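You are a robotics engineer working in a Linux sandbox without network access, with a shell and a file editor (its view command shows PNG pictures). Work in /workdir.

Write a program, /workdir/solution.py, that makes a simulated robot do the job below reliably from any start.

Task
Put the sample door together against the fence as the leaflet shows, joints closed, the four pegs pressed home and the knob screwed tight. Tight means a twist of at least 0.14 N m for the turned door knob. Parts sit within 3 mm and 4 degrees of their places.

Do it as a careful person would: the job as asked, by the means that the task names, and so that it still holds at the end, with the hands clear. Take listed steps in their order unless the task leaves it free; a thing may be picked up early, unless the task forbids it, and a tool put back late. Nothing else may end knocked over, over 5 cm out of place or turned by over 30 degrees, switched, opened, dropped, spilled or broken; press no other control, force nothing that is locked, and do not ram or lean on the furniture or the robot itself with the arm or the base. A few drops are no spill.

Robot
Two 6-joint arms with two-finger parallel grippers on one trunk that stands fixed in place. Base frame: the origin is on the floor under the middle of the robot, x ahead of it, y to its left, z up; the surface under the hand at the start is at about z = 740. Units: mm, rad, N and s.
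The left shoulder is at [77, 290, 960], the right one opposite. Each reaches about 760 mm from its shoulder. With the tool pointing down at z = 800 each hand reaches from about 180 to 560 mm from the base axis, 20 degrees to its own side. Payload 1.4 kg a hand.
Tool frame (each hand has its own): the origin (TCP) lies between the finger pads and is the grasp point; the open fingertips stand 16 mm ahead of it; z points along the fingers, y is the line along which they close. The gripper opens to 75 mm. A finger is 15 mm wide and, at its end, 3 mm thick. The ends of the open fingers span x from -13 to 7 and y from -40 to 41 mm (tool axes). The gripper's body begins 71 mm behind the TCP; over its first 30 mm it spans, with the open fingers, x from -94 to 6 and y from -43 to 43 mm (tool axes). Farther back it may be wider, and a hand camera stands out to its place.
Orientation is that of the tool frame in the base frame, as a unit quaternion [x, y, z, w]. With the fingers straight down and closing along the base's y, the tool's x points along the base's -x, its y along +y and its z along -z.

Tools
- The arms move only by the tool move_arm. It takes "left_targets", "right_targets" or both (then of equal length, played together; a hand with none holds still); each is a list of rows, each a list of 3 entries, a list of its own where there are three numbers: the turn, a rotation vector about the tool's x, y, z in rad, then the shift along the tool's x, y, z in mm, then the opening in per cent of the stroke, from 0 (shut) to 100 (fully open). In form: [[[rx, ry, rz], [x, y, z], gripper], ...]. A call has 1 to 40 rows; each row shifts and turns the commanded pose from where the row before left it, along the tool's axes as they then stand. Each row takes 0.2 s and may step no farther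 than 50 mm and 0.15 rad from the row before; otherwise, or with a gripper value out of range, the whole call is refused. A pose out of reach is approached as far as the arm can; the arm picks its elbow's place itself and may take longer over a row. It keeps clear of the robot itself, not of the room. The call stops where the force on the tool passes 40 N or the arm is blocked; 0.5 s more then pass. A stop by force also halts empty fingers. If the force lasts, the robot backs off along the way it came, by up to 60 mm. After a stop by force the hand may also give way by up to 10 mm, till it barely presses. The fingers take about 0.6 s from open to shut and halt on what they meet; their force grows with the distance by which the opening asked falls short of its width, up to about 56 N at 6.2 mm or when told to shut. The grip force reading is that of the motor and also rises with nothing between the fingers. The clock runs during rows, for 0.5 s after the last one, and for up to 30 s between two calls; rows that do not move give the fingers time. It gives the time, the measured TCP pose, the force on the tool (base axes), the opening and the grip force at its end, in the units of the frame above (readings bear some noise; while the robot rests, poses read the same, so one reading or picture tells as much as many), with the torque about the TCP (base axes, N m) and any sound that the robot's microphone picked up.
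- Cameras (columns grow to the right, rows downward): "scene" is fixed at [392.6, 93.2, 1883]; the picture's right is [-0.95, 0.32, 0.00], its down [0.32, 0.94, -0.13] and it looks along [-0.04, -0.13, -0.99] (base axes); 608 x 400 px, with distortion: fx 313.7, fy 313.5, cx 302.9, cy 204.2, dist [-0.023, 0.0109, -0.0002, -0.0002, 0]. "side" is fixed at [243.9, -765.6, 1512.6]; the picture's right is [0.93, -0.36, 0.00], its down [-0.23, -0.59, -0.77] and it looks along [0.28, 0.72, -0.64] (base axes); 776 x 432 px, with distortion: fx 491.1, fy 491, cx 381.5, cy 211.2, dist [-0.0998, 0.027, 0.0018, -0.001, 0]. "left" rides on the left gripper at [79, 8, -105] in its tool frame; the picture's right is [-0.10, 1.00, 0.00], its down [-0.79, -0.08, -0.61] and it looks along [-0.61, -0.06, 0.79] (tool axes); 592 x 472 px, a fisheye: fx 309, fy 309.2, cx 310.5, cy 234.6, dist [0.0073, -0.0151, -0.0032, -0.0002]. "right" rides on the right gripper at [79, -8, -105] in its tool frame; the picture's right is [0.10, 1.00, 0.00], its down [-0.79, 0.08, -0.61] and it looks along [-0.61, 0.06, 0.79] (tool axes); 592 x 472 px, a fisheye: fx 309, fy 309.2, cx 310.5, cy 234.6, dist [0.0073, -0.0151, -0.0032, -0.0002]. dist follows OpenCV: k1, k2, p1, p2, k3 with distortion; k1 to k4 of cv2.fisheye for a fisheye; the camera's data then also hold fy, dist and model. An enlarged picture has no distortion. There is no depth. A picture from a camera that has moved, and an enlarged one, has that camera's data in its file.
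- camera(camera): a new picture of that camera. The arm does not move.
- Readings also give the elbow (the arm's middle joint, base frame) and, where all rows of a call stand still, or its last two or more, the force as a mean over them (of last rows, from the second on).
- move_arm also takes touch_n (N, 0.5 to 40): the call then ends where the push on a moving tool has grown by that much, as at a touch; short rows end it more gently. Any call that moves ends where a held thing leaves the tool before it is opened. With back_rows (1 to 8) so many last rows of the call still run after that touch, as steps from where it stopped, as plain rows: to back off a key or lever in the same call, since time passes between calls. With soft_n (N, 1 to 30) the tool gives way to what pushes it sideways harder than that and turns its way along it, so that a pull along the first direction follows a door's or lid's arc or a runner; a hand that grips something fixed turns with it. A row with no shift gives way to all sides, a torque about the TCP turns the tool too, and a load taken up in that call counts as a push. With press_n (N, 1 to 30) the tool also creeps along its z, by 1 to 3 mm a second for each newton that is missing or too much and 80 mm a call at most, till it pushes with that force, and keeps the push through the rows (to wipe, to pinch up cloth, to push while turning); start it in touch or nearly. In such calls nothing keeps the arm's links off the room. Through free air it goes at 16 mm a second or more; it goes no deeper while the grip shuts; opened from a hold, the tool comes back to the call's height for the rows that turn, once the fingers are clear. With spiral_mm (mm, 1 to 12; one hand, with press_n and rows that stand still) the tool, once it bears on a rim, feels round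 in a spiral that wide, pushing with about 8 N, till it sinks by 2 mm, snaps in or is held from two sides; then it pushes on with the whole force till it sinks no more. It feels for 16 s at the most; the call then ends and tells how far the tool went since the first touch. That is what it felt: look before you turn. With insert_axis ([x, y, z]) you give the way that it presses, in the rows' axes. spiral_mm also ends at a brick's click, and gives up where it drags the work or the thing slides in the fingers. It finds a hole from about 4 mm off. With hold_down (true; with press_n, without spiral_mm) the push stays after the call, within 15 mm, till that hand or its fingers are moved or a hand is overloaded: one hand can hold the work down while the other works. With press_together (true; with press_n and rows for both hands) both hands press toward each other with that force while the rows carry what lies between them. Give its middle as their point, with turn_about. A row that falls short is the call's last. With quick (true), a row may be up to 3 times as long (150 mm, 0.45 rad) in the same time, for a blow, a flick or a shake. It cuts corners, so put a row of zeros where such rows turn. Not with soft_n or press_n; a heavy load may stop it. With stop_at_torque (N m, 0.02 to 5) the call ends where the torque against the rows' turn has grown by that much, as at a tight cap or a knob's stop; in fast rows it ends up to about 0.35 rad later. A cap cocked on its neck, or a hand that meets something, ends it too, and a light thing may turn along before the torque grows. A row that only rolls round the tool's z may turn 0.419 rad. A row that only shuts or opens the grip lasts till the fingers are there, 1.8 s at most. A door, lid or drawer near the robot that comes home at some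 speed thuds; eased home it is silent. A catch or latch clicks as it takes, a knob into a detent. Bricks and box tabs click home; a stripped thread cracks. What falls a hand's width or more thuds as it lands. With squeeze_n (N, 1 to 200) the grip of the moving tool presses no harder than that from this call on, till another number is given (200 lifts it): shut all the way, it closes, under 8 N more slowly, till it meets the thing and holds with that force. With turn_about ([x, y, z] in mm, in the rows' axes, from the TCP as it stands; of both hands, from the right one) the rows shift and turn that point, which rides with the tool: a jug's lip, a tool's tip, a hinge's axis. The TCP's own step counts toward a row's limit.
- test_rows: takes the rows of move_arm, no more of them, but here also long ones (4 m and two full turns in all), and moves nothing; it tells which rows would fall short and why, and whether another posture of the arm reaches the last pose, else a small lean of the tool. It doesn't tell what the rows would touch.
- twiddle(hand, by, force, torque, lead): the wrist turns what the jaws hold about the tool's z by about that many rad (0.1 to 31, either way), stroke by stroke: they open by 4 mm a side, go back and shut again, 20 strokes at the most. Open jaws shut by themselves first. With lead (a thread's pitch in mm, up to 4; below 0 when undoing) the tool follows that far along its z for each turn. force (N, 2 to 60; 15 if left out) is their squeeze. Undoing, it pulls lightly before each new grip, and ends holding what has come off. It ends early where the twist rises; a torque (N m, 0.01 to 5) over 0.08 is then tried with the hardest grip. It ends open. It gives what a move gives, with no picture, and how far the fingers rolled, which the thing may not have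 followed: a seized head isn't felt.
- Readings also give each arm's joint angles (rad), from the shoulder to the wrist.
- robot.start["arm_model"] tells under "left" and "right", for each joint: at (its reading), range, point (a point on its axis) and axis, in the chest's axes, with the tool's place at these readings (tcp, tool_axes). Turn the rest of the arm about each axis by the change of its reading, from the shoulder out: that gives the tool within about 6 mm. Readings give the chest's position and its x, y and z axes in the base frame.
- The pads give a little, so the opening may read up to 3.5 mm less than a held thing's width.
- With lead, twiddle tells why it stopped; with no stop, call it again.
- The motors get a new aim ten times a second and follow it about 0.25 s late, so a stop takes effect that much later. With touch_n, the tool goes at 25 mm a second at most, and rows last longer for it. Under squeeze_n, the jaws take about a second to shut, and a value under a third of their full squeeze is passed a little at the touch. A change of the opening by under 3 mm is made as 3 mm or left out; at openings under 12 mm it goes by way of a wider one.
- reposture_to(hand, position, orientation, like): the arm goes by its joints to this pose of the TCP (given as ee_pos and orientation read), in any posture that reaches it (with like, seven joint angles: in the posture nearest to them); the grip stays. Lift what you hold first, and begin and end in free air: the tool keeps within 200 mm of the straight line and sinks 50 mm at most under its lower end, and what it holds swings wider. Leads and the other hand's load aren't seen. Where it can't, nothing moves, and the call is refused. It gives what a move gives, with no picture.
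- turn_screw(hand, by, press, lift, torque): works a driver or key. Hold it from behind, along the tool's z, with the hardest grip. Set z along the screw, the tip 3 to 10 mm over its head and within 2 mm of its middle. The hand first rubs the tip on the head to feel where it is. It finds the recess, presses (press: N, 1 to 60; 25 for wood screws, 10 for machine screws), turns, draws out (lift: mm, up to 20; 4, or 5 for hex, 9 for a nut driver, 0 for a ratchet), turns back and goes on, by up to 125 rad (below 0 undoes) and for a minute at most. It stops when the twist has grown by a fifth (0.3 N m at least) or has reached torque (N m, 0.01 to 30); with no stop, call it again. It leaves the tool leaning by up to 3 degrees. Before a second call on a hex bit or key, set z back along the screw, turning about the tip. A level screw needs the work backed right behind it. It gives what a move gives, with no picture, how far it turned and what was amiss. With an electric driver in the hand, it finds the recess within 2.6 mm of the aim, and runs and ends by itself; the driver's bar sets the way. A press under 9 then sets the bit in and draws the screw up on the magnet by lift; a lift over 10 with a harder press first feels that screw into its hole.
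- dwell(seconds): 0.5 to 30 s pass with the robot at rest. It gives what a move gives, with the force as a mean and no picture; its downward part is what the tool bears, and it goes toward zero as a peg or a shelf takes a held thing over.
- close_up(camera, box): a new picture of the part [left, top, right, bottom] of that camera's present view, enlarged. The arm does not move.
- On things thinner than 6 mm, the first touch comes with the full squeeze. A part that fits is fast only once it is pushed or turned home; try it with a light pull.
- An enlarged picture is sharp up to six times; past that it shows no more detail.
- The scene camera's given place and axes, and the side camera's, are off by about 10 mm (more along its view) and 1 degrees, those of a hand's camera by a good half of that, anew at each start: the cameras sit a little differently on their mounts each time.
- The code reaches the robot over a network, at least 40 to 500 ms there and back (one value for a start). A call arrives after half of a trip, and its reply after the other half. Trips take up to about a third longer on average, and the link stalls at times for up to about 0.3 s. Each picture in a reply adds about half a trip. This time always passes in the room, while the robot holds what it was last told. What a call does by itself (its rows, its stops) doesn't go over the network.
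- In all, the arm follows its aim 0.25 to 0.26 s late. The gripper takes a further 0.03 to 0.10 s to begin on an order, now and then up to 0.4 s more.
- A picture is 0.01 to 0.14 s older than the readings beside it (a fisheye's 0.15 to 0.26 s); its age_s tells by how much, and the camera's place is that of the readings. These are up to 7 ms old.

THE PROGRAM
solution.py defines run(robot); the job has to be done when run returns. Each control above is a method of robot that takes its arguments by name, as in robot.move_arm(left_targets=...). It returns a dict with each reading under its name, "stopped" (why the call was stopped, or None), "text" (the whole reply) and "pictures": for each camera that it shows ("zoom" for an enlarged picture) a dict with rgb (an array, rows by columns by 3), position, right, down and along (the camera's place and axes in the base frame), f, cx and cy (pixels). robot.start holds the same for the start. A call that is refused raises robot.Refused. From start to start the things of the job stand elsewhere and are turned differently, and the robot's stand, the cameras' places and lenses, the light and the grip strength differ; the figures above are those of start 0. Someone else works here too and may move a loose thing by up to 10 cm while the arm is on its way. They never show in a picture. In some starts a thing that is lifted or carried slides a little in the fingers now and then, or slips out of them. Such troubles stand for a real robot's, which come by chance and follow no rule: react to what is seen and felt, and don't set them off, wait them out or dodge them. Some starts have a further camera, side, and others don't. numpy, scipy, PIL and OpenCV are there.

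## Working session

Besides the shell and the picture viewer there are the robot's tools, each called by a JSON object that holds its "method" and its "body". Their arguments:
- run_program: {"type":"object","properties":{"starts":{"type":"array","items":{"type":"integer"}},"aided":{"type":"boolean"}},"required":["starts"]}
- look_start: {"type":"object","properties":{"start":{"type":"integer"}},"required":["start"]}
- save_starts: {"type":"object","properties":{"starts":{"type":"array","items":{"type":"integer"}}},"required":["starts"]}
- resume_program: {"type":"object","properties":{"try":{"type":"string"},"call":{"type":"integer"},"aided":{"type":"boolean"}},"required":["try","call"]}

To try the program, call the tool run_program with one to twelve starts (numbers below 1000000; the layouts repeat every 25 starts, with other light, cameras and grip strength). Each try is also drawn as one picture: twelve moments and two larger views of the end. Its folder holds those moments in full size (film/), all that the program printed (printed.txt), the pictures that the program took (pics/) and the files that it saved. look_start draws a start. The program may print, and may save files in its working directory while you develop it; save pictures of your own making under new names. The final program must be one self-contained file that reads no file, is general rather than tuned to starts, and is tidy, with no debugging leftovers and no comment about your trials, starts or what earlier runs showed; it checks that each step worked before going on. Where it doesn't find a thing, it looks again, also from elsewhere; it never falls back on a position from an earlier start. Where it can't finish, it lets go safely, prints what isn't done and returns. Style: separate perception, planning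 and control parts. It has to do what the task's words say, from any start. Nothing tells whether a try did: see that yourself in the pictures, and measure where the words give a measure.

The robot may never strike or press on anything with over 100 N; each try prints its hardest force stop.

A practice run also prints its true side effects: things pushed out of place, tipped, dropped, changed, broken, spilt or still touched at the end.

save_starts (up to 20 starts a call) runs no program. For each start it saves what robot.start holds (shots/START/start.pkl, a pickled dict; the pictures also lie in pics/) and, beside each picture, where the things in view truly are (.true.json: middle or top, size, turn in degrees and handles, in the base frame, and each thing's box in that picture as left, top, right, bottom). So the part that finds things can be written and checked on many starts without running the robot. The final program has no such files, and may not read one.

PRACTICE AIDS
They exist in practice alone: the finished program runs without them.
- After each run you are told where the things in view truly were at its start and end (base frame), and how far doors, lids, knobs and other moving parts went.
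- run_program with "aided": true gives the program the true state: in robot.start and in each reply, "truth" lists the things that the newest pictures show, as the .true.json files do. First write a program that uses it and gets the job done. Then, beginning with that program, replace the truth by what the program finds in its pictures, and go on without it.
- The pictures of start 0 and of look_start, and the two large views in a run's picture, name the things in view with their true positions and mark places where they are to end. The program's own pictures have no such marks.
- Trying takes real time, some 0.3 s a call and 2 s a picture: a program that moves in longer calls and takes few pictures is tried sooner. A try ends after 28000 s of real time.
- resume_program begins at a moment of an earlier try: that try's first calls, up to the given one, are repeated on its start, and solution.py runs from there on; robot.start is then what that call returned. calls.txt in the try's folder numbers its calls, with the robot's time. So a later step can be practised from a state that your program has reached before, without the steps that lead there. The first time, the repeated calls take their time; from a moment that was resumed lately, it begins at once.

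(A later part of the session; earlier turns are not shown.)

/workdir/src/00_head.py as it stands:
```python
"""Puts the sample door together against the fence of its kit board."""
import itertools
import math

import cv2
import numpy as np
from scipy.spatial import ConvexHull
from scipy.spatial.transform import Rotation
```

```bash
cd /workdir; cat dev/core0.py; cat dev/kin.py; cat dev/explib.py
```

```text
exec(open('/workdir/src/00_head.py').read()); exec(open('/workdir/src/10_geometry.py').read())
WOOD,RED,WALNUT,MAT,STEEL,HOLE,OTHER=range(7)
class Solid:
    def __init__(s,pts,mat):
        s.v=np.array(pts,float); s.mat=mat; h=ConvexHull(s.v)
        planes=[];idx=[]
        for e in h.equations:
            for i,p in enumerate(planes):
                if np.abs(p-e).max()<1e-4: idx.append(i);break
            else: idx.append(len(planes)); planes.append(e)
        s.planes=np.array(planes); ed=set()
        for f,nb in enumerate(h.neighbors):
            for g in nb:
                if idx[f]!=idx[g]: ed.add(tuple(sorted(set(h.simplices[f])&set(h.simplices[g]))))
        s.edges=sorted(ed)
def box(x0,x1,y0,y1,z0,z1): return list(itertools.product((x0,x1),(y0,y1),(z0,z1)))
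def lathe(prof,x=0,y=0,n=20):
    a=np.arange(n)*2*np.pi/n; k=2/(1+np.cos(np.pi/n))
    return [(x+k*r*np.cos(t),y+k*r*np.sin(t),z) for r,z in prof for t in a]
def mirror(pts,sx=1,sy=1): return [(x*sx,y*sy,z) for x,y,z in pts]
D0=dict(kx=147.5,ky=430,kh=16,fx0=131,fx1=145,fy=146,fh=14,sx0=102,sy0=131,sy1=146,hx0=-10,hx1=134,hw=15,hh=14,
 scx=138.5,scy=90,s1=108,s2=126,s3=138.5,sr=3,
 gz0=5.4,gz1=12.6,my1=122.4,my0=97.6,gd=7,hole=13,holey=110,hr=4.25,
 rb=72,tw=12,to=1,tz0=6,tz1=12,tc=3,tcy=2,tcz=1.5,rh=85,rhr=4.7,rgd=6,rgz0=5.2,rgz1=12.8,
 bw=18,bl=91.7,bc=1.5,bcx=1.2,bcy=1.2,bz0=6,bz1=12,btc=1.5,btz=1.5,bgd=6,btl=96.6,btx=23,btcy=1.5,
 sty=91,stz0=6,stz1=12,stc=1.5,studr=2,studx=0,
 pr=4,pc=0.6,kr0=11,kz0=12.5,kr1=15.5,kz1=16,kz2=25,kr2=12)
def build(d):
    g=type('o',(),d); M={}
    M['kit']=dict(s=[(box(-g.kx,g.kx,-g.ky,g.ky,-g.kh,-0.05),WOOD),(box(-g.kx+.4,g.kx-.4,-g.ky+.4,g.ky-.4,-1,0),MAT),(box(g.fx0,g.fx1,-g.fy,g.fy,0,g.fh),WOOD),(box(g.hx0,g.hx1,-375-g.hw,-375+g.hw,0,g.hh),WOOD)]
       +[(mirror(box(g.sx0,g.fx0,g.sy0,g.sy1,0,g.fh),1,k),WOOD) for k in(1,-1)],
       d=[(x,k*y,g.fh,g.sr,STEEL) for k in(1,-1) for x,y in((g.scx,g.scy),(g.s1,g.s3),(g.s2,g.s3))])
    def stile(f):  # f=-1: joints on -x side
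        s=[box(-19,19,-130,130,0,g.gz0),box(-19,19,-130,130,g.gz1,18),box(-19,19,g.my1,130,g.gz0,g.gz1),box(-19,19,-130,-g.my1,g.gz0,g.gz1),box(-19,-9,-g.my1,g.my1,g.gz0,g.gz1)]
        s+=[box(-9,19-(g.gd if f<0 else 0),-g.my0,g.my0,g.gz0,g.gz1)]
        return [(mirror(p,f),WOOD) for p in s],[(f*(19-g.hole),k*g.holey,18,g.hr,HOLE) for k in(1,-1)]
    s,dd=stile(-1); M['grooved']=dict(s=s,d=dd)
    s,dd=stile(1); s+=[(box(19,24-g.stc,-g.sty,g.sty,g.stz0,g.stz1)+[(24,y,z) for y in(-g.sty,g.sty) for z in(g.stz0+g.stc,g.stz1-g.stc)],WOOD),(lathe([(g.studr,18),(g.studr,28.4),(g.studr-.6,29)],g.studx,0,12),STEEL)]; M['stile']=dict(s=s,d=dd)
    ten=box(g.rb,99-g.tc,-g.tw,g.tw,g.tz0,g.tz1)+[(99,k*(g.tw-g.tcy),z) for k in(1,-1) for z in(g.tz0+g.tcz,g.tz1-g.tcz)]
    ten=[(x,y+g.to,z) for x,y,z in ten]
    M['rail']=dict(s=[(p,WOOD) for p in(box(-g.rb,g.rb,-19,19,0,g.rgz0),box(-g.rb,g.rb,-19,19,g.rgz1,18),box(-g.rb,g.rb,-19,19-g.rgd,g.rgz0,g.rgz1),ten,mirror(ten,-1))],d=[(k*g.rh,g.to,g.tz1,g.rhr,HOLE) for k in(1,-1)])
    def oct(z,i): return [(a*(g.bw-i),b*(g.bl-g.bcy),z) for a in(1,-1) for b in(1,-1)]+[(a*(g.bw-g.bcx),b*g.bl,z) for a in(1,-1) for b in(1,-1)]
    top=oct(g.gz1,0)+oct(18-g.bc,0)+[(a*(g.bw-g.bc),b*g.bl,18) for a in(1,-1) for b in(1,-1)]
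    ton=box(-g.bw+g.bgd,g.btx-g.btc,-g.btl,g.btl,g.bz0,g.bz1)+[(g.btx,k*(g.btl-g.btcy),z) for k in(1,-1) for z in(g.bz0+g.btz,g.bz1-g.btz)]
    M['board']=dict(s=[(top,RED),([(x,y,18-z) for x,y,z in top],RED),(ton,RED)],d=[])
    M['peg']=dict(s=[(lathe([(g.pr-g.pc,0),(g.pr,g.pc),(g.pr,35-g.pc),(g.pr-g.pc,35)],n=16),WALNUT)],d=[])
    M['knob']=dict(s=[(lathe([(g.kr0,0),(g.kr0,g.kz0)]),WALNUT),(lathe([(g.kr0,g.kz0),(g.kr1,g.kz1),(g.kr1,g.kz2),(g.kr2,28)]),WALNUT)],d=[])
    return M
class Shape:
    def __init__(s,m,step=2.5):
        s.solids=[Solid(p,k) for p,k in m['s']]; s.ix=[]
        for i,so in enumerate(s.solids):
            for a,b in so.edges:
                L=np.linalg.norm(so.v[a]-so.v[b])
                if L<1.0: continue
                n=max(1,int(L/step))
                s.ix+=[(i,a,b,(k+.5)/n) for k in range(n)]
        s.p,s.t=s.points(m); s.ndisc=len(m['d'])*16; s.dm=np.repeat([d[4] for d in m['d']],16)
    def points(s,m):
        V=[np.array(p,float) for p,k in m['s']]
        P=[V[i][a]*(1-t)+V[i][b]*t for i,a,b,t in s.ix]; T=[unit(V[i][b]-V[i][a]) for i,a,b,t in s.ix]
        for x,y,z,r,k in m['d']:
            for a in np.arange(16)*np.pi/8: P.append((x+r*np.cos(a),y+r*np.sin(a),z)); T.append((-np.sin(a),np.cos(a),0))
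        return np.array(P),np.array(T)
def cast(bodies,o,dirs):
    n=len(dirs); best=np.full(n,1e5); mat=np.full(n,OTHER); nor=np.zeros((n,3)); nor[:,2]=1
    for sh,T in bodies:
        ol=carry(inverse(T),o); dl=dirs@T[:3,:3]
        for so in sh.solids:
            den=dl@so.planes[:,:3].T; num=-(so.planes[:,:3]@ol+so.planes[:,3])
            with np.errstate(divide='ignore',invalid='ignore'): t=num/den
            tin=np.where(den<0,t,-np.inf); k=tin.argmax(1); ti=tin[np.arange(n),k]; to=np.where(den>=0,t,np.inf).min(1)
            h=(ti<to)&(ti>0)&(ti<best); best[h]=ti[h]; mat[h]=so.mat; nor[h]=so.planes[k[h],:3]@T[:3,:3].T
    return best,mat,nor
def lens(p,c):
    if p.get('model')=='fisheye':
        r=np.hypot(c[...,0],c[...,1]); th=np.arctan2(r,c[...,2]); k=p['dist']; t2=th*th
        s=th*(1+t2*(k[0]+t2*(k[1]+t2*(k[2]+t2*k[3]))))/np.maximum(r,1e-9); x,y=c[...,0]*s,c[...,1]*s
    else:
        z=np.maximum(c[...,2],1e-3); x,y=c[...,0]/z,c[...,1]/z
        if 'dist' in p:
            k1,k2,p1,p2,k3=p['dist']; r2=x*x+y*y; s=1+r2*(k1+r2*(k2+r2*k3))
            x,y=x*s+2*p1*x*y+p2*(r2+2*x*x),y*s+p1*(r2+2*y*y)+2*p2*x*y
    return np.stack([p['f']*x+p['cx'],p.get('fy',p['f'])*y+p['cy']],-1)
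def campose(p): return pose(p['position'],Rotation.from_matrix(np.stack([p['right'],p['down'],p['along']],1)).as_matrix())
def visible(p,C,bodies,eps=0.25):
    H,W=p['rgb'].shape[:2]; out=[]; Ci=inverse(C); o=C[:3,3]
    for b,(sh,T) in enumerate(bodies):
        P=carry(T,sh.p); Tn=sh.t@T[:3,:3].T; c=carry(Ci,P); uv=lens(p,c)
        ok=np.where((uv[:,0]>6)&(uv[:,0]<W-6)&(uv[:,1]>6)&(uv[:,1]<H-6)&(c[:,2]>0.2*np.linalg.norm(c,axis=1)))[0]
        if not len(ok): continue
        P,Tn=P[ok],Tn[ok]; v=P-o; dist=np.linalg.norm(v,axis=1); side=np.cross(unit(v),Tn); good=np.linalg.norm(side,axis=1)>0.25; side=unit(side)
        da,ma,na=cast(bodies,o,unit(v+eps*side)); db,mb,nb=cast(bodies,o,unit(v-eps*side))
        disc=ok>=len(sh.p)-sh.ndisc
        near=np.minimum(da,db); good&=(np.abs(near-dist)<1.5)&(disc|(ma!=mb)|((na*nb).sum(1)<0.85)|(np.abs(da-db)>3))
        out+=[(b,i,x,y,z,w) for i,x,y,z,w in zip(ok[good],ma[good],mb[good],na[good,2],nb[good,2])]
    return np.array(out)
def draw(p,C,bodies,scale=1,V=None):
    V=visible(p,C,bodies) if V is None else V; im=cv2.resize(p['rgb'][...,::-1],None,fx=scale,fy=scale,interpolation=cv2.INTER_CUBIC)
    for b,(sh,T) in enumerate(bodies):
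        i=V[V[:,0]==b,1].astype(int)
        for u in lens(p,carry(inverse(C)@T,sh.p[i])): cv2.circle(im,tuple(np.round(((u+.5)*scale-.5)*16).astype(int)),12,(0,255,0),-1,cv2.LINE_AA,4)
    return im
def world11(S,kx=460,ky=-30):
    K=lambda x,y,yaw=0,z=0: flat(kx+x,ky+y,yaw,757+z)
    return [('kit',K(0,0)),('grooved',K(112,0)),('stile',K(-118.7,-295)),('rail',K(40,-205)),('rail',K(40,-280))]+[('board',K(x-2.9,305)) for x in(-110,-36,38,112)]+[('peg',K(x,-375,0,2)) for x in(5,43,81,119)]+[('knob',K(-47,-356))]
COL=np.log(np.array([(190,170,130),(150,88,58),(85,62,50),(80,92,92),(130,130,135),(50,42,35),(150,125,90)],float))
MIX=np.array([[.33,.34,.33],[1.2,0,-1.2],[1.2,-1.2,0]])
def feat(rgb): return (np.log(rgb.astype(np.float32)+6)@MIX.T).astype(np.float32)
def samp(F,u): 
    sh=u.shape[:-1]; u=u.reshape(-1,2).astype(np.float32); n=len(u); pad=(-n)%1000; u=np.vstack([u,np.zeros((pad,2),np.float32)]).reshape(-1,1000,2)
    return cv2.remap(F,u,None,cv2.INTER_LINEAR,borderMode=cv2.BORDER_REPLICATE).reshape(-1,3)[:n].reshape(*sh,3)
GM=np.zeros((472,592),np.uint8)
def gmask(p):
    m=np.zeros(p['rgb'].shape[:2],np.uint8)
    if p.get('model')=='fisheye':
        cv2.fillPoly(m,[np.array([(215,188),(245,188),(245,372),(383,372),(383,200),(412,200),(525,350),(470,472),(150,472),(100,350)])],1)
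        Y,X=np.mgrid[:472,:592]; m[np.hypot(X-p['cx'],Y-p['cy'])>315]=1
    return m
def expect(V,disc):
    def col(m,nz): return COL[m.astype(int)]+np.log(0.5+0.5*np.clip(nz,0,1))[:,None]
    return (col(V[:,2],V[:,4])-col(V[:,3],V[:,5]))@MIX.T
def geom(p,C,P,Tn):
    Ci=inverse(C); c=carry(Ci,P); u=lens(p,c); side=unit(np.cross(unit(P-C[:3,3]),Tn))
    Jp=np.stack([(lens(p,c+0.01*Ci[:3,k])-u)/0.01 for k in range(3)],-1)
    t=unit(np.einsum('nij,nj->ni',Jp,Tn)); n=np.stack([-t[:,1],t[:,0]],1); n*=np.sign(np.einsum('ni,nij,nj->n',n,Jp,side))[:,None]
    return u,n,Jp
def gather(bodies,V,pts=None):
    P=np.zeros((len(V),3));Tn=P.copy(); disc=np.zeros(len(V),bool)
    for b,(sh,T) in enumerate(bodies):
        k=V[:,0]==b; i=V[k,1].astype(int); P[k]=carry(T,(sh.p if pts is None else pts[b])[i]); Tn[k]=sh.t[i]@T[:3,:3].T; disc[k]=i>=len(sh.p)-sh.ndisc
    return P,Tn,disc
def coarse(p,C,bodies):
    V=visible(p,C,bodies); V=V[(V[:,2]!=V[:,3])&(V[:,2]!=OTHER)&(V[:,3]!=OTHER)][::3]; P,Tn,disc=gather(bodies,V); u,n,Jp=geom(p,C,P,Tn); e=unit(expect(V,disc))
    F=cv2.GaussianBlur(feat(p['rgb']),(0,0),2); m=gmask(p)
    Jw=np.stack([np.einsum('nij,nj->ni',Jp,-np.cross(np.eye(3)[k],P-C[:3,3])) for k in range(3)],-1)
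    g=np.radians(np.arange(-7,7.1,1)); Wd=np.array(list(itertools.product(g,g,g))); U=u+np.einsum('nij,kj->kni',Jw,Wd)
    s=np.clip(((samp(F,U+3*n)-samp(F,U-3*n))*e).sum(-1),-.5,.5)*(1-m[np.clip(U[...,1],0,471).astype(int),np.clip(U[...,0],0,591).astype(int)])
    return nudge(C,np.r_[0,0,0,Wd[s.sum(1).argmax()]])
def match(p,C,bodies,V,R,blur=0.6):
    P,Tn,disc=gather(bodies,V); u,n,Jp=geom(p,C,P,Tn); e=expect(V,disc); unk=disc|(V[:,2]==OTHER)|(V[:,3]==OTHER)|(np.linalg.norm(e,axis=1)<0.08); e=unit(e)
    F=cv2.GaussianBlur(feat(p['rgb']),(0,0),blur); I=cv2.GaussianBlur(p['rgb'].astype(np.float32),(0,0),blur)
    st=0.5 if R<8 else 1.; t=np.arange(-R-1,R+1.01,st); tg=np.stack([-n[:,1],n[:,0]],1)
    U=u[:,None]+t[None,:,None]*n[:,None]
    pr=sum(samp(F,U+k*tg[:,None]) for k in(-1,0,1))/3; pi=sum(samp(I,U+k*tg[:,None]) for k in(-1,0,1))/3
    d=np.gradient(pr,axis=1)/st; mag=np.linalg.norm(np.gradient(pi,axis=1),axis=2); sc=np.where(unk[:,None],np.linalg.norm(d,axis=2)*.7,(d*e[:,None]).sum(2))
    pk=(mag[:,1:-1]>=mag[:,:-2])&(mag[:,1:-1]>mag[:,2:]); s=np.where(pk,np.minimum(sc[:,1:-1],0.15)*np.exp(-.5*(t[1:-1]/R)**2*2),0); k=s.argmax(1)+1; i=np.arange(len(k))
    a,b,c=mag[i,k-1],mag[i,k],mag[i,k+1]; off=t[k]+st*.5*(a-c)/np.minimum(a-2*b+c,-1e-6)
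    ok=(s.max(1)>0.012)&(gmask(p)[u[:,1].astype(int).clip(0,p['rgb'].shape[0]-1),u[:,0].astype(int).clip(0,p['rgb'].shape[1]-1)]==0)
    return P,np.einsum('ni,nij->nj',n,Jp),off,ok
def fitcam(p,C,bodies,radii=(14,10,7,5,3,3,2),sig=None):
    C0=C; sig=spread(10,5) if sig is None else sig
    for R in radii:
        V=visible(p,C,bodies); P,g,off,ok=match(p,C,bodies,V,R,0.6 if R<8 else 1.2)
        A=-np.hstack([g,np.cross(P-C[:3,3],g)]); x=np.zeros(6)
        for it in range(8):
            r=off-A@x; w=ok/(1+(r/(R/5))**2)**2/(R/2)**2
            x=np.linalg.solve(A.T@(A*w[:,None])+np.diag(sig**-2.),A.T@(w*off)-gap(C0,C)/sig**2)
        C=nudge(C,x)
    r=off-A@x
    return C,np.median(np.abs(r[ok])),np.mean(np.abs(r[ok])<0.7),ok.sum()

def robustcam(p,C0,B):
    best=None
    for Ci,rad in((coarse(p,C0,B),(7,5,3,2)),(C0,(14,10,7,5,3,2))):
        r=fitcam(p,Ci,B,rad)
        if best is None or r[2]*r[3]>best[2]*best[3]: best=r
    return best
import numpy as np
from scipy.spatial.transform import Rotation as Rot
J=[0,1,3,4,5,6]
def rod(a,t):
    K=np.array([[0,-a[2],a[1]],[a[2],0,-a[0]],[-a[1],a[0],0]]); return np.eye(3)+np.sin(t)*K+(1-np.cos(t))*K@K
class Kin:
    def __init__(s,start,h):
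        m=start['arm_model'][h]; c=np.array(start['chest position'])
        s.at=np.array(m['at'])[J]; s.rng=np.array(m['range'])[J]; s.pt=np.array(m['point'])[J]+c
        s.ax=np.array(m['axis'])[J]; s.ax/=np.linalg.norm(s.ax,axis=1)[:,None]
        s.tcp=np.array(m['tcp'])+c; s.R0=Rot.from_matrix(np.array(m['tool_axes']).T).as_matrix()
    def fk(s,q,jac=False):
        R=np.eye(3);t=np.zeros(3);A=[];P=[]
        for a,p,d in zip(s.ax,s.pt,q-s.at):
            A.append(R@a);P.append(R@p+t)
            Ri=rod(a,d); t=t+R@(p-Ri@p); R=R@Ri
        p=R@s.tcp+t
        if jac:
            A=np.array(A);P=np.array(P)
            return p,R@s.R0,np.vstack([np.cross(A,p-P).T,A.T])
        return p,R@s.R0
    def ik(s,p,R,q=None):
        q=(s.at if q is None else q).copy()
        for i in range(60):
            pc,Rc,Jm=s.fk(q,True); e=np.r_[p-pc,200*Rot.from_matrix(R@Rc.T).as_rotvec()]
            if np.linalg.norm(e)<1e-3: break
            Jm[3:]*=200
            dq=np.linalg.solve(Jm.T@Jm+4*np.eye(6),Jm.T@e); q=q+dq*min(1,0.4/np.abs(dq).max())
        return q,np.linalg.norm(e)
    def margin(s,q): return np.minimum(q-s.rng[:,0],s.rng[:,1]-q).min()
import numpy as np, pickle, time
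from scipy.spatial.transform import Rotation as Rot
from PIL import Image
DOWN=np.array([[-1.,0,0],[0,1,0],[0,0,-1]])
def Rz(a): return Rot.from_rotvec([0,0,a]).as_matrix()
def Ry(a): return Rot.from_rotvec([0,a,0]).as_matrix()
def Rx(a): return Rot.from_rotvec([a,0,0]).as_matrix()
def ori(yaw=0,tilt=0,roll=0): return Rz(np.radians(yaw))@Ry(-np.radians(tilt))@Rx(np.radians(roll))@DOWN
class Exp:
    verbose=False
    def __init__(s,robot):
        s.r=robot; s.last=robot.start; s.log=[]
        s.cmd={h:s.meas(h) for h in('left','right')}; s.g={'left':100,'right':100}
        s.rec('start',robot.start)
    def meas(s,h): return np.array(s.last[h+'_ee_pos'],float),Rot.from_quat(s.last[h+'_orientation']).as_matrix()
    def rec(s,tag,r):
        d={k:v for k,v in r.items() if k not in('pictures',)}
        d['tag']=tag; d['cmd']={h:(p.copy(),R.copy()) for h,(p,R) in s.cmd.items()}
        d['pics']=r.get('pictures',{}) if tag.startswith('pic') or tag=='start' else {}
        s.log.append(d)
    def save(s): pickle.dump(s.log,open('log.pkl','wb'))
    def rows(s,h,p,R,g,step=40,astep=0.12,n=None):
        p0,R0=s.cmd[h]; rv=Rot.from_matrix(R0.T@R).as_rotvec()
        n=n or max(1,int(np.ceil(max(np.linalg.norm(p-p0)/step,np.linalg.norm(rv)/astep))))
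        rows=[];Rc=R0
        for i in range(n):
            rows.append([list(rv/n),list(Rc.T@(p-p0)/n),g]); Rc=Rc@Rot.from_rotvec(rv/n).as_matrix()
        return rows
    def go(s,h,p,R=None,g=None,step=40,astep=0.12,n=None,hold=0,tag='go',**kw):
        p=np.array(p,float); R=s.cmd[h][1] if R is None else R; g=s.g[h] if g is None else g
        rows=s.rows(h,p,R,g,step,astep,n)+[[[0,0,0],[0,0,0],g]]*hold
        t=time.time()
        r=s.r.move_arm(**{h+'_targets':rows},**kw)
        s.last=r; s.cmd[h]=(p,R); s.g[h]=g; s.rec(tag,r)
        pm,Rm=s.meas(h)
        if s.verbose: print(f"{tag} {h} t={r['t']} n={len(rows)} cmd={np.round(p,1)} err={np.round(pm-p,1)} rot={np.round(np.degrees(Rot.from_matrix(Rm@R.T).as_rotvec()),1)} F={r[h+'_wrist_force']} w={r[h+'_gripper_width']} stop={r['stopped']} pics={list(r.get('pictures',{}))} wall={time.time()-t:.1f}")
        return r
    def pic(s,cam,name,box=None):
        t=time.time()
        r=s.r.camera(camera=cam) if box is None else s.r.close_up(camera=cam,box=box)
        s.rec('pic_'+name,r)
        s.log[-1]['state']={k:v for k,v in s.last.items() if k not in('pictures','truth','text')}
        p=list(r['pictures'].values())[0]
        Image.fromarray(p['rgb']).save(name+'.png')
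        return p
def project(p,P):
    d=np.atleast_2d(P)-p['position']; c=np.stack([d@p['right'],d@p['down'],d@p['along']],1)
    if p.get('model')=='fisheye':
        r=np.hypot(c[:,0],c[:,1]); th=np.arctan2(r,c[:,2]); k=p['dist']; t2=th*th
        s=th*(1+t2*(k[0]+t2*(k[1]+t2*(k[2]+t2*k[3]))))/np.maximum(r,1e-9); x,y=c[:,0]*s,c[:,1]*s
    else:
        x,y=c[:,0]/c[:,2],c[:,1]/c[:,2]
        if 'dist' in p:
            k1,k2,p1,p2,k3=p['dist']; r2=x*x+y*y; s=1+r2*(k1+r2*(k2+r2*k3))
            x,y=x*s+2*p1*x*y+p2*(r2+2*x*x),y*s+p1*(r2+2*y*y)+2*p2*x*y
    return np.stack([p['f']*x+p['cx'],p.get('fy',p['f'])*y+p['cy']],1)
def look(e,h,name,pts,half=75):
    p=e.pic(h,name)
    for i,P in enumerate(pts):
        u,v=project(p,np.array(P,float))[0]
        u=np.clip(u,half,592-half); v=np.clip(v,half*.8,472-half*.8)
        e.pic(h,f'{name}_z{i}',[int(u-half),int(v-half*.8),int(u+half),int(v+half*.8)])
```

View /workdir/start0/pics/000_scene.png

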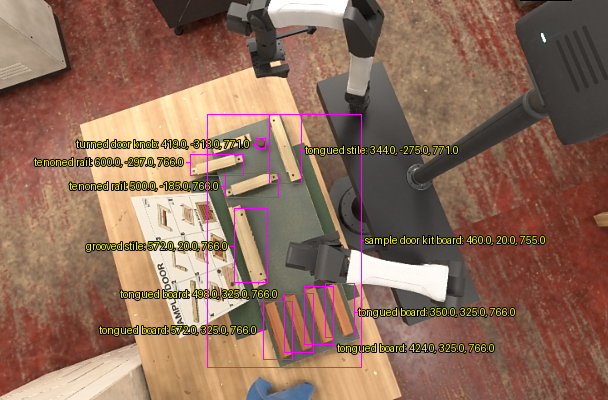

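```bash
cd /workdir; ls runs/006_start11 runs/007_start11 | head -100; cat dev/finger.py; head -c 2500 truth.txt; cat dev/plot.py dev/mont.py
```

```text
runs/006_start11:
board_end.png
board_end_z0.png
board_end_z1.png
board_top.png
board_top_z0.png
board_top_z1.png
calls.txt
film
film.png
leafzoom.png
log.pkl
mortise.png
mortiseL.png
mortiseL_z0.png
mortiseL_z1.png
mortise_z0.png
mortise_z1.png
pegs.png
pegs_z0.png
pegs_z1.png
pics
printed.txt
rail_side.png
rail_side_z0.png
rail_side_z1.png
rails_top.png
rails_top_z0.png
rails_top_z1.png
rails_top_z2.png
solution.py
stile_top.png
stile_top_z0.png
tst_side.png
tst_side_z0.png
tst_side_z1.png
tst_top.png
tst_top_z0.png
tst_top_z1.png

runs/007_start11:
calls.txt
film
film.png
fing_left_0.png
fing_left_0_z.png
fing_left_100.png
fing_left_100_z.png
fing_left_50.png
fing_left_50_z.png
fing_right_0.png
fing_right_0_z.png
fing_right_100.png
fing_right_100_z.png
fing_right_50.png
fing_right_50_z.png
fits.pkl
k_left_0.png
k_left_1.png
k_left_10.png
k_left_11.png
k_left_12.png
k_left_12b.png
k_left_13.png
k_left_14.png
k_left_15.png
k_left_15b.png
k_left_16.png
k_left_17.png
k_left_18.png
k_left_18b.png
k_left_19.png
k_left_2.png
k_left_20.png
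k_left_21.png
k_left_21b.png
k_left_3.png
k_left_3b.png
k_left_4.png
k_left_5.png
k_left_6.png
k_left_6b.png
k_left_7.png
k_left_8.png
k_left_9.png
k_left_9b.png
k_right_0.png
k_right_1.png
k_right_10.png
k_right_11.png
k_right_12.png
k_right_12b.png
k_right_13.png
k_right_14.png
k_right_15.png
k_right_15b.png
k_right_16.png
k_right_17.png
k_right_18.png
k_right_18b.png
import sys,pickle; sys.path.insert(0,'dev')
import core0
from core0 import *
core0.gmask=lambda p: np.zeros(p['rgb'].shape[:2],np.uint8)
np.set_printoptions(precision=2,suppress=True,linewidth=200)
D=dict(xa=-4,x0=6,t0=2,zk=-11,xb=-18,t1=6.5,zc=-58,xc=-42,t2=29,x2=6.5,yb=0,y0=0,yk=0)
def fm(d,s):
    g=type('o',(),d)
    k=[(x,y,g.zk) for x in(g.xb,6.5) for y in(g.yk,g.t1)]
    A=[(x,y,16) for x in(g.xa,g.x0) for y in(g.y0,g.t0)]+k; B=k+[(x,y,g.zc) for x in(g.xc,g.x2) for y in(g.yb,g.t2)]
    return dict(s=[(mirror(A,1,s),OTHER-1),(mirror(B,1,s),OTHER-1)],d=[])
views=[];mounts=[]
for run in('007_start11','007_start36'):
    L=pickle.load(open(f'runs/{run}/log.pkl','rb'))
    for h in('right','left'):
        for d in L:
            if d['tag'].startswith('pic_fing_'+h):
                p=list(d['pics'].values())[0]; st=d['state']; views.append((p,st[h+'_gripper_width'],len(mounts)))
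        T=pose(st[h+'_ee_pos'],Rotation.from_quat(st[h+'_orientation']).as_matrix()); mounts.append(inverse(T)@campose(p))
M0=list(mounts); mounts=[shifted(m,*o) for m,o in zip(mounts,[(2,-4.7,9),(-6,3.2,3),(3,2.6,9),(4,-.6,-1)][:1]+[(3,2.6,9),(-7,3.2,3),(3,-.6,-1)])]
names=list(D); nd=len(names)
for rnd,R in enumerate((12,9,7,5,4,3,2,2,1.5,1.5)):
    S={s:Shape(fm(D,s),1.) for s in(-1,1)}
    dP={s:np.array([(S[s].points(fm({**D,n:D[n]+.01},s))[0]-S[s].p)/.01 for n in names]) for s in S}
    N=nd+24; As=[];offs=[];sc=[]
    for p,w,mi in views:
        C=mounts[mi]; B=[(S[s],pose((0,s*w/2,0))) for s in(-1,1)]; Rr=R*(1 if p.get('model') else 2.5)
        V=visible(p,C,B); V=V[V[:,2]!=V[:,3]]; P,g,off,ok=match(p,C,B,V,Rr); ok&=P[:,2]>-55; V,P,g,off=V[ok],P[ok],g[ok],off[ok]
        A=np.zeros((len(V),N)); A[:,nd+6*mi:][:,:6]=-np.hstack([g,np.cross(P-C[:3,3],g)])
        for b,s in enumerate((-1,1)):
            m=V[:,0]==b; A[m,:nd]=np.einsum('jni,ni->nj',dP[s][:,V[m,1].astype(int)],g[m])
        As.append(A);offs.append(off);sc.append(np.full(len(off),Rr/3))
    A=np.vstack(As);off=np.concatenate(offs);sc=np.concatenate(sc)
    sig=np.r_[np.full(nd,3.),np.tile(spread(10,.6),4)]; pri=np.r_[np.zeros(nd),np.concatenate([gap(a,b) for a,b in zip(M0,mounts)])]; x=np.zeros(N)
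    for it in range(8):
        r=off-A@x; w=1/(1+(r/sc)**2)**2/4; H=A.T@(A*w[:,None])+np.diag(sig**-2.); x=np.linalg.solve(H,A.T@(w*off)-pri/sig**2)
    for j,n in enumerate(names): D[n]+=x[j]
    mounts=[nudge(m,x[nd+6*i:][:6]) for i,m in enumerate(mounts)]
print(np.median(np.abs(r)),{k:round(float(v),2) for k,v in D.items()})
for a,b in zip(M0,mounts): g=gap(a,b); print(g[:3],np.degrees(g[3:]))
ims=[]
for p,w,mi in(views[1],views[11],views[20]):
    p=dict(p,rgb=np.clip(p['rgb']*1.8,0,255).astype(np.uint8)); ims.append(draw(p,mounts[mi],[(S[s],pose((0,s*w/2,0))) for s in(-1,1)])[:472])
cv2.imwrite('/tmp/m1.png',np.hstack(ims))
== start 0 ['scene', 'right', 'left', 'side'] [300.9, 139.0, 1011.0] [267.0, -460.0, 973.2] [-0.1, -0.2, 960.1]
    grooved stile [572.0, 20.0, 766.0] [260.0, 38.0, 18.0] -90.0 0 [757.0, 775.0] 
    sample door kit board [460.0, 20.0, 755.0] [860.0, 295.0, 31.0] -90.0 0 [740.0, 771.0] 
    tenoned rail [500.0, -185.0, 766.0] [38.0, 198.0, 18.0] -90.0 0 [757.0, 775.0] 
    tenoned rail [600.0, -297.0, 766.0] [38.0, 198.0, 18.0] -94.0 0 [757.0, 775.0] 
    tongued board [350.0, 325.0, 766.0] [193.0, 41.0, 18.0] -90.0 0 [757.0, 775.0] 
    tongued board [424.0, 325.0, 766.0] [193.0, 41.0, 18.0] -90.0 0 [757.0, 775.0] 
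    tongued board [498.0, 325.0, 766.0] [193.0, 41.0, 18.0] -90.0 0 [757.0, 775.0] 
    tongued board [572.0, 325.0, 766.0] [193.0, 41.0, 18.0] -90.0 0 [757.0, 775.0] 
    tongued stile [344.0, -275.0, 771.0] [260.0, 43.0, 29.0] 90.0 0 [757.0, 786.0] 
    turned door knob [419.0, -318.0, 771.0] [31.0, 31.0, 28.0] 63.0 0 [757.0, 785.0] 
    walnut peg [465.0, -355.0, 776.0] [8.0, 8.0, 35.0] 0.0 0 [759.0, 794.0] 
    walnut peg [503.0, -355.0, 776.0] [8.0, 8.0, 35.0] 0.0 0 [759.0, 794.0] 
    walnut peg [541.0, -355.0, 776.0] [8.0, 8.0, 35.0] 0.0 0 [759.0, 794.0] 
    walnut peg [579.0, -355.0, 776.0] [8.0, 8.0, 35.0] 0.0 0 [759.0, 794.0] 
== start 1 ['scene', 'right', 'left', 'side'] [295.2, 145.3, 1028.1] [270.3, -453.0, 972.2] [0.1, -0.1, 960.0]
    grooved stile [572.0, 20.0, 766.0] [260.0, 38.0, 18.0] -90.0 0 [757.0, 775.0] 
    sample door kit board [460.0, 20.0, 755.0] [860.0, 295.0, 31.0] -90.0 0 [740.0, 771.0] 
    tenoned rail [500.0, -260.0, 766.0] [38.0, 198.0, 18.0] -90.0 0 [757.0, 775.0] 
    tenoned rail [500.0, -185.0, 766.0] [38.0, 198.0, 18.0] -90.0 0 [757.0, 775.0] 
    tongued board [288.0, 405.0, 755.0] [193.0, 41.0, 18.0] 83.0 33 [736.0, 774.0] 
    tongued board [424.0, 325.0, 766.0] [193.0, 41.0, 18.0] -90.0 0 [757.0, 775.0] 
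    tongued board [498.0, 325.0, 766.0] [193.0, 41.0, 18.0] -90.0 0 [757.0, 775.0] 
    tongued board [572.0, 325.0, 766.0] [193.0, 41.0, 18.0] -90.0 0 [757.0, 775.0] 
    tongued stile [344.0, -275.0, 771.0] [260.0, 43.0, 29.0] 90.0 0 [757.0, 786.0] 
    turned door knob [447.0, -310.0, 771.0] [31.0, 31.0, 28.0] 170.0 0 [757.0, 785.0] 
    walnut peg [465.0, -355.0, 776.0] [8.0, 8.0, 35.0] 0.0 0 [759.0, 794.0] 
    walnut peg [503.0, -355.0, 776.0] [8.0, 8.0, 35.0] 0.0 0 [759.0, 794.0] 
    walnut peg [541.0, -355.0, 776.0] [8.0, 8.0, 35.0] 0.0 0 [759.0, 794.0] 
    walnut peg [579.0, -355.0, 776.0] [import cv2,numpy as np
COLS=[(200,0,0),(0,150,0),(0,0,220),(0,160,200),(160,0,160),(90,90,90)]
class Fig:
    def __init__(s,r,c,w=250,h=220): s.r,s.c,s.w,s.h=r,c,w,h; s.d={}
    def add(s,i,j,x,y,line=False): s.d.setdefault((i,j),[]).append((np.array(x,float),np.array(y,float),line))
    def save(s,f='/tmp/plot.png'):
        im=np.full((s.r*s.h,s.c*s.w,3),255,np.uint8)
        for (i,j),L in s.d.items():
            X=np.concatenate([l[0] for l in L]);Y=np.concatenate([l[1] for l in L]); x0,x1,y0,y1=X.min(),X.max()+1e-9,Y.min(),Y.max()+1e-9
            px=lambda x:int(j*s.w+8+(x-x0)/(x1-x0)*(s.w-16)); py=lambda y:int((i+1)*s.h-16-(y-y0)/(y1-y0)*(s.h-32))
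            cv2.rectangle(im,(j*s.w,i*s.h),((j+1)*s.w,(i+1)*s.h),(0,0,0))
            if x0<0<x1: cv2.line(im,(px(0),py(y0)),(px(0),py(y1)),(200,200,200))
            if y0<0<y1: cv2.line(im,(px(x0),py(0)),(px(x1),py(0)),(200,200,200))
            for k,(x,y,line) in enumerate(L):
                P=[(px(a),py(b)) for a,b in zip(x,y)]
                for p in P: cv2.circle(im,p,1 if line else 2,COLS[k%6],-1)
                if line: cv2.polylines(im,[np.array(P)],False,COLS[k%6])
            cv2.putText(im,f'y {y0:.2f}..{y1:.2f}',(j*s.w+3,i*s.h+11),0,.4,(0,0,0)); cv2.putText(im,f'x {x0:.2f}..{x1:.2f}',(j*s.w+3,(i+1)*s.h-3),0,.4,(0,0,0))
        cv2.imwrite(f,im)
import sys,cv2,numpy as np
out=sys.argv[1]; cols=int(sys.argv[2]); ims=[cv2.imread(f) for f in sys.argv[3:]]
H=max(i.shape[0] for i in ims);W=max(i.shape[1] for i in ims)
rows=-(-len(ims)//cols); M=np.zeros((rows*H,cols*W,3),np.uint8)
for k,i in enumerate(ims):
    y,x=k//cols*H,k%cols*W; M[y:y+i.shape[0],x:x+i.shape[1]]=i
    cv2.putText(M,sys.argv[3+k].split('/')[-1][:-4],(x+3,y+14),0,0.5,(0,255,255),1)
cv2.imwrite(out,M)
```

```bash
cd /workdir; python3 dev/mont.py /tmp/m1.png 3 runs/006_start11/{board_top,mortise,pegs,rails_top,tst_side,mortise_z0}.png; python3 - <<'E'
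import pickle
s=pickle.load(open('shots/0/start.pkl','rb'))
print(s.keys())
print(s['arm_model'])
print({k:(v if k!='rgb' else v.shape) for k,v in s['pictures']['left'].items()})
print({k:(v if k!='rgb' else v.shape) for k,v in s['pictures']['scene'].items()})
E
cat shots/0/pics/000_scene.true.json | head -c 1500
```

```text
dict_keys(['stopped', 'text', 't', 'left_ee_pos', 'left_orientation', 'left_wrist_force', 'left_torque', 'left_gripper_width', 'left_gripper_force', 'left_joint angles', 'left_elbow', 'right_ee_pos', 'right_orientation', 'right_wrist_force', 'right_torque', 'right_gripper_width', 'right_gripper_force', 'right_joint angles', 'right_elbow', 'chest position', 'chest axes', 'pictures', 'arm_model'])
{'left': {'at': [0.50859, 0.21084, 0.00017, 1.46835, 1.45299, 1.55666, 0.49323], 'range': [[-2.58309, 3.01942], [-1.53589, 2.05949], [0.0, 0.0], [0.03491, 3.05433], [-1.53589, 1.53589], [0.03491, 3.10669], [-2.05949, 2.05949]], 'point': [[60.0, 300.0, -40.9], [77.5, 290.2, 0.0], [77.5, 290.2, 0.0], [125.7, 263.3, 258.2], [344.1, 141.6, 291.3], [379.2, 122.0, 217.7], [344.8, 140.7, 182.0]], 'axis': [[0.0, 0.0, -1.0], [0.4869, 0.8734, 0.0], [0.0, 0.0, 0.0], [0.4869, 0.8734, 0.0], [0.4869, 0.8734, 0.0], [0.8734, -0.4869, 0.0095], [-0.0014, 0.017, 0.9999]], 'slides': [False, False, False, False, False, False, False], 'tcp': [301.0, 139.1, 51.0], 'tool_axes': [[-0.9999, 0.0155, -0.0017], [0.0155, 0.9997, -0.0169], [0.0014, -0.017, -0.9999]]}, 'right': {'at': [-0.56479, 0.10315, 0.0, 1.74515, 1.2987, 1.57865, -0.55187], 'range': [[-2.58309, 3.01942], [-1.53589, 2.05949], [0.0, 0.0], [0.03491, 3.05433], [-1.53589, 1.53589], [0.03491, 3.10669], [-2.05949, 2.05949]], 'point': [[60.0, -300.0, -40.9], [76.9, -310.7, 0.0], [76.9, -310.7, 0.0], [99.9, -325.2, 262.6], [312.8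, -460.1, 253.2], [345.8, -481.1, 179.0], [312.1, -460.1, 143.9]], 'axis': [[0.0, 0.0, 1.0], [0.5352, 0.8447, 0.0], [0.0, 0.0, 0.0], [0.5352, 0.8447, 0.0], [0.5352, 0.8447, 0.0], [-0.8447, 0.5352, 0.0054], [-0.0087, -0.0038, -1.0]], 'slides': [False, False, False, False, False, False, False], 'tcp': [267.0, -460.0, 13.3], 'tool_axes': [[-0.9999, 0.0129, 0.0087], [0.0129, 0.9999, -0.0039], [-0.0087, -0.0038, -1.0]]}}
{'position': array([ 222.7,  150. , 1115.2]), 'right': array([ 0.112 ,  0.9936, -0.0157]), 'down': array([ 0.7844, -0.0788,  0.6152]), 'along': array([ 0.61  , -0.0812, -0.7882]), 'f': 309.0, 'cx': 310.5, 'cy': 234.6, 'fy': 309.2, 'dist': array([ 0.0073, -0.0151, -0.0032, -0.0002]), 'model': 'fisheye', 'age_s': 0.228, 'rgb': (472, 592, 3)}
{'position': array([ 392.6,   93.2, 1883. ]), 'right': array([-0.9476,  0.3194,  0.    ]), 'down': array([ 0.3166,  0.9392, -0.1332]), 'along': array([-0.0425, -0.1262, -0.9911]), 'f': 313.7, 'cx': 302.9, 'cy': 204.2, 'fy': 313.5, 'dist': array([-0.023 ,  0.0109, -0.0002, -0.0002,  0.    ]), 'model': 'radial', 'age_s': 0.038, 'rgb': (400, 608, 3)}
{"time_s": 0.0, "things": [{"name": "tongued stile", "centre": [344.0, -275.0, 771.0], "size": [260.0, 43.0, 29.0], "yaw": 90.0, "tilt": 0, "foot_top_z": [757.0, 786.0], "box": [269, 114, 301, 183]}, {"name": "tenoned rail", "centre": [500.0, -185.0, 766.0], "size": [38.0, 198.0, 18.0], "yaw": -90.0, "tilt": 0, "foot_top_z": [757.0, 775.0], "box": [225, 173, 278, 197]}, {"name": "tenoned rail", "centre": [600.0, -297.0, 766.0], "size": [38.0, 198.0, 18.0], "yaw": -94.0, "tilt": 0, "foot_top_z": [757.0, 775.0], "box": [190, 154, 243, 175]}, {"name": "tongued board", "centre": [350.0, 325.0, 766.0], "size": [193.0, 41.0, 18.0], "yaw": -90.0, "tilt": 0, "foot_top_z": [757.0, 775.0],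 "box": [325, 283, 354, 337]}, {"name": "tongued board", "centre": [424.0, 325.0, 766.0], "size": [193.0, 41.0, 18.0], "yaw": -90.0, "tilt": 0, "foot_top_z": [757.0, 775.0], "box": [304, 286, 333, 344]}, {"name": "tongued board", "centre": [498.0, 325.0, 766.0], "size": [193.0, 41.0, 18.0], "yaw": -90.0, "tilt": 0, "foot_top_z": [757.0, 775.0], "box": [284, 293, 313, 352]}, {"name": "tongued board", "centre": [572.0, 325.0, 766.0], "size": [193.0, 41.0, 18.0], "yaw": -90.0, "tilt": 0, "foot_top_z": [757.0, 775.0], "box": [263, 301, 292, 359]}, {"name": "walnut peg", "centre": [465.0, -355.0, 776.0], "size": [8.0, 8.0, 35.0], "yaw": 0.0, "tilt": 0, "foot_top_z": [759.0, 794.0]}, {"name": "walnut peg", "centre": [503.0, -355.0, 776.0], "size": [8.0, 8.0, 35.0], "yaw": 0.0, "tilt": 0, "foot_top_z": [759.
```

View /tmp/m1.png

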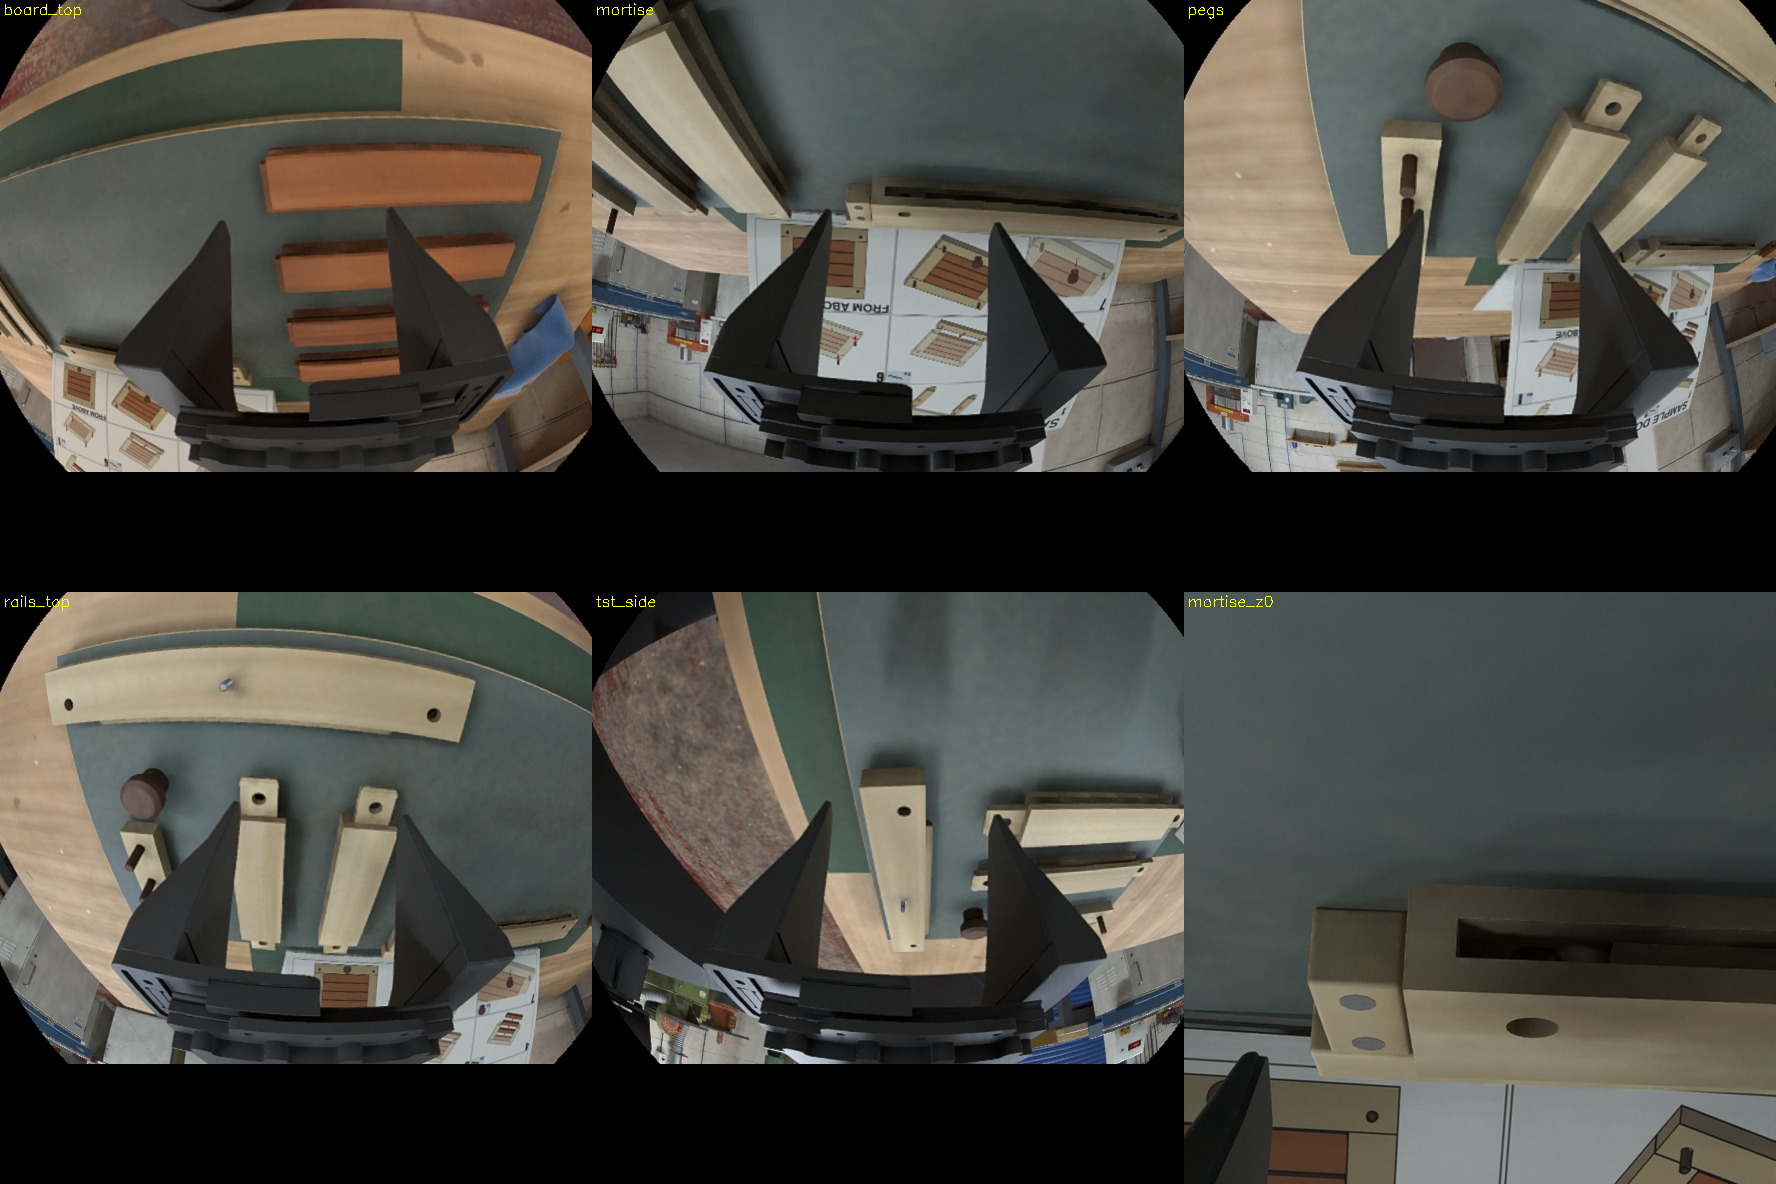

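```bash
cd /workdir; python3 - <<'E'
import json,glob,numpy as np
nom={'tenoned rail':[(40,-205),(40,-280)],'tongued board':[(x,305) for x in(-110,-36,38,112)],'tongued stile':[(-116,-295)],'grooved stile':[(112,0)],'walnut peg':[(x,-375) for x in(5,43,81,119)]}
for s in range(25):
    T={}
    for f in glob.glob(f'shots/{s}/pics/*.true.json'):
        for t in json.load(open(f))['things']: T[(t['name'],tuple(t['centre']))]=t
    k=[t for t in T.values() if 'kit' in t['name']][0]['centre']; out=f'{s} kit {k[0]:.0f},{k[1]:.0f}:'
    for t in T.values():
        c=np.array(t['centre'][:2])-k[:2]
        if 'kit' in t['name']: continue
        if t['name'] in nom and min(np.hypot(*(c-n)) for n in nom[t['name']])<2: continue
        out+=f" | {t['name'].split()[-1]} {c[0]:.0f},{c[1]:.0f} z{t['centre'][2]-757:.0f} y{t['yaw']:.0f} t{t['tilt']}"
    print(out)
E
tail -30 runs/009_start11/printed.txt | cut -c1-400; cat runs/009_start11/calls.txt | head -5
```

```text
0 kit 460,20: | rail 140,-317 z9 y-94 t0 | knob -41,-338 z14 y63 t0
1 kit 460,20: | board -172,385 z-2 y83 t33 | knob -13,-330 z14 y170 t0
2 kit 510,-30: | stile -146,-292 z14 y-94 t0 | board -119,261 z9 y-82 t0 | knob -79,-340 z14 y-124 t0
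3 kit 510,20: | stile -135,-302 z14 y88 t0 | board -129,286 z9 y117 t0 | board -31,353 z9 y-90 t0 | knob -64,-332 z14 y-101 t0
4 kit 510,20: | stile -123,-325 z14 y86 t0 | rail 53,-294 z9 y-106 t0 | knob -29,-374 z14 y-86 t0
5 kit 460,-130: | rail 144,-295 z9 y106 t0 | board -146,353 z9 y-75 t0 | board 30,286 z9 y-93 t0 | knob -31,-314 z14 y-123 t0
6 kit 460,-30: | board -106,207 z9 y-96 t0 | knob -38,-334 z14 y-117 t0
7 kit 510,-80: | board -140,303 z9 y-107 t0 | knob -17,-412 z14 y75 t0
8 kit 510,-80: | board -158,15 z6 y-73 t18 | knob -38,-383 z14 y116 t0
9 kit 510,-30: | board 50,307 z9 y95 t0 | knob -53,-351 z14 y119 t0
10 kit 510,-30: | stile -121,-351 z14 y88 t0 | knob -42,-413 z14 y-87 t0
11 kit 460,-30: | knob -47,-356 z14 y-163 t0
12 kit 510,70: | stile -162,-353 z10 y-79 t19 | board -57,343 z9 y-90 t0 | knob -27,-337 z14 y-60 t0
13 kit 460,20: | stile -140,-338 z14 y-99 t0 | rail 101,-302 z9 y-72 t0 | board -151,397 z8 y-120 t16 | knob -50,-384 z14 y155 t0
14 kit 510,-30: | board -133,233 z9 y-111 t0 | knob -50,-375 z14 y0 t0
15 kit 510,20: | board -177,216 z-8 y-91 t0 | knob -50,-384 z14 y-177 t0
16 kit 460,-30: | stile -141,-328 z14 y-90 t0 | rail 69,-285 z9 y102 t0 | board -144,314 z9 y-65 t0 | board -41,396 z9 y88 t0 | knob -69,-346 z14 y-142 t0
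17 kit 510,-80: | knob -35,-340 z14 y118 t0
18 kit 510,20: | board -123,382 z9 y90 t0 | knob -43,-384 z14 y6 t0
19 kit 510,-30: | stile -144,-385 z14 y78 t0 | rail 38,-308 z9 y88 t0 | knob -50,-375 z14 y0 t0
20 kit 460,-30: | knob -46,-391 z14 y41 t0
21 kit 510,-80: | knob -50,-375 z14 y0 t0
22 kit 510,20: | rail 43,-313 z9 y-85 t0 | board -142,248 z9 y119 t0 | knob -50,-375 z14 y0 t0
23 kit 460,70: | rail 106,-298 z9 y-95 t0 | board -144,361 z9 y-127 t0 | board 99,262 z9 y-88 t0 | knob -34,-410 z14 y-166 t0
24 kit 510,-80: | board -133,385 z9 y89 t0 | board -66,338 z9 y-92 t0 | knob -57,-395 z14 y15 t0
t: 181.8
left_ee_pos: [298.3, 331.7, 949.6]
left_orientation None
, -2.7, 0.1]
right_torque: [-0.03, 0.04, 0.02]
right_gripper_width: 0.0
right_gripper_force: 42.8
right_joint angles: [0.546, 1.004, 0.0, 0.925, 0.904, 1.716, 0.497]
right_elbow: [267.0, -174.0, 1101.9]
chest position: [0.2, 0.0, 959.8]
chest axes: [[1.0, 0.0, 0.0], [0.0, 1.0, 0.0], [0.0, 0.0, 1.0]]
1 2.1 s move_arm
2 4.4 s move_arm
3 6.5 s move_arm
4 7.4 s move_arm
5 8.3 s move_arm
```

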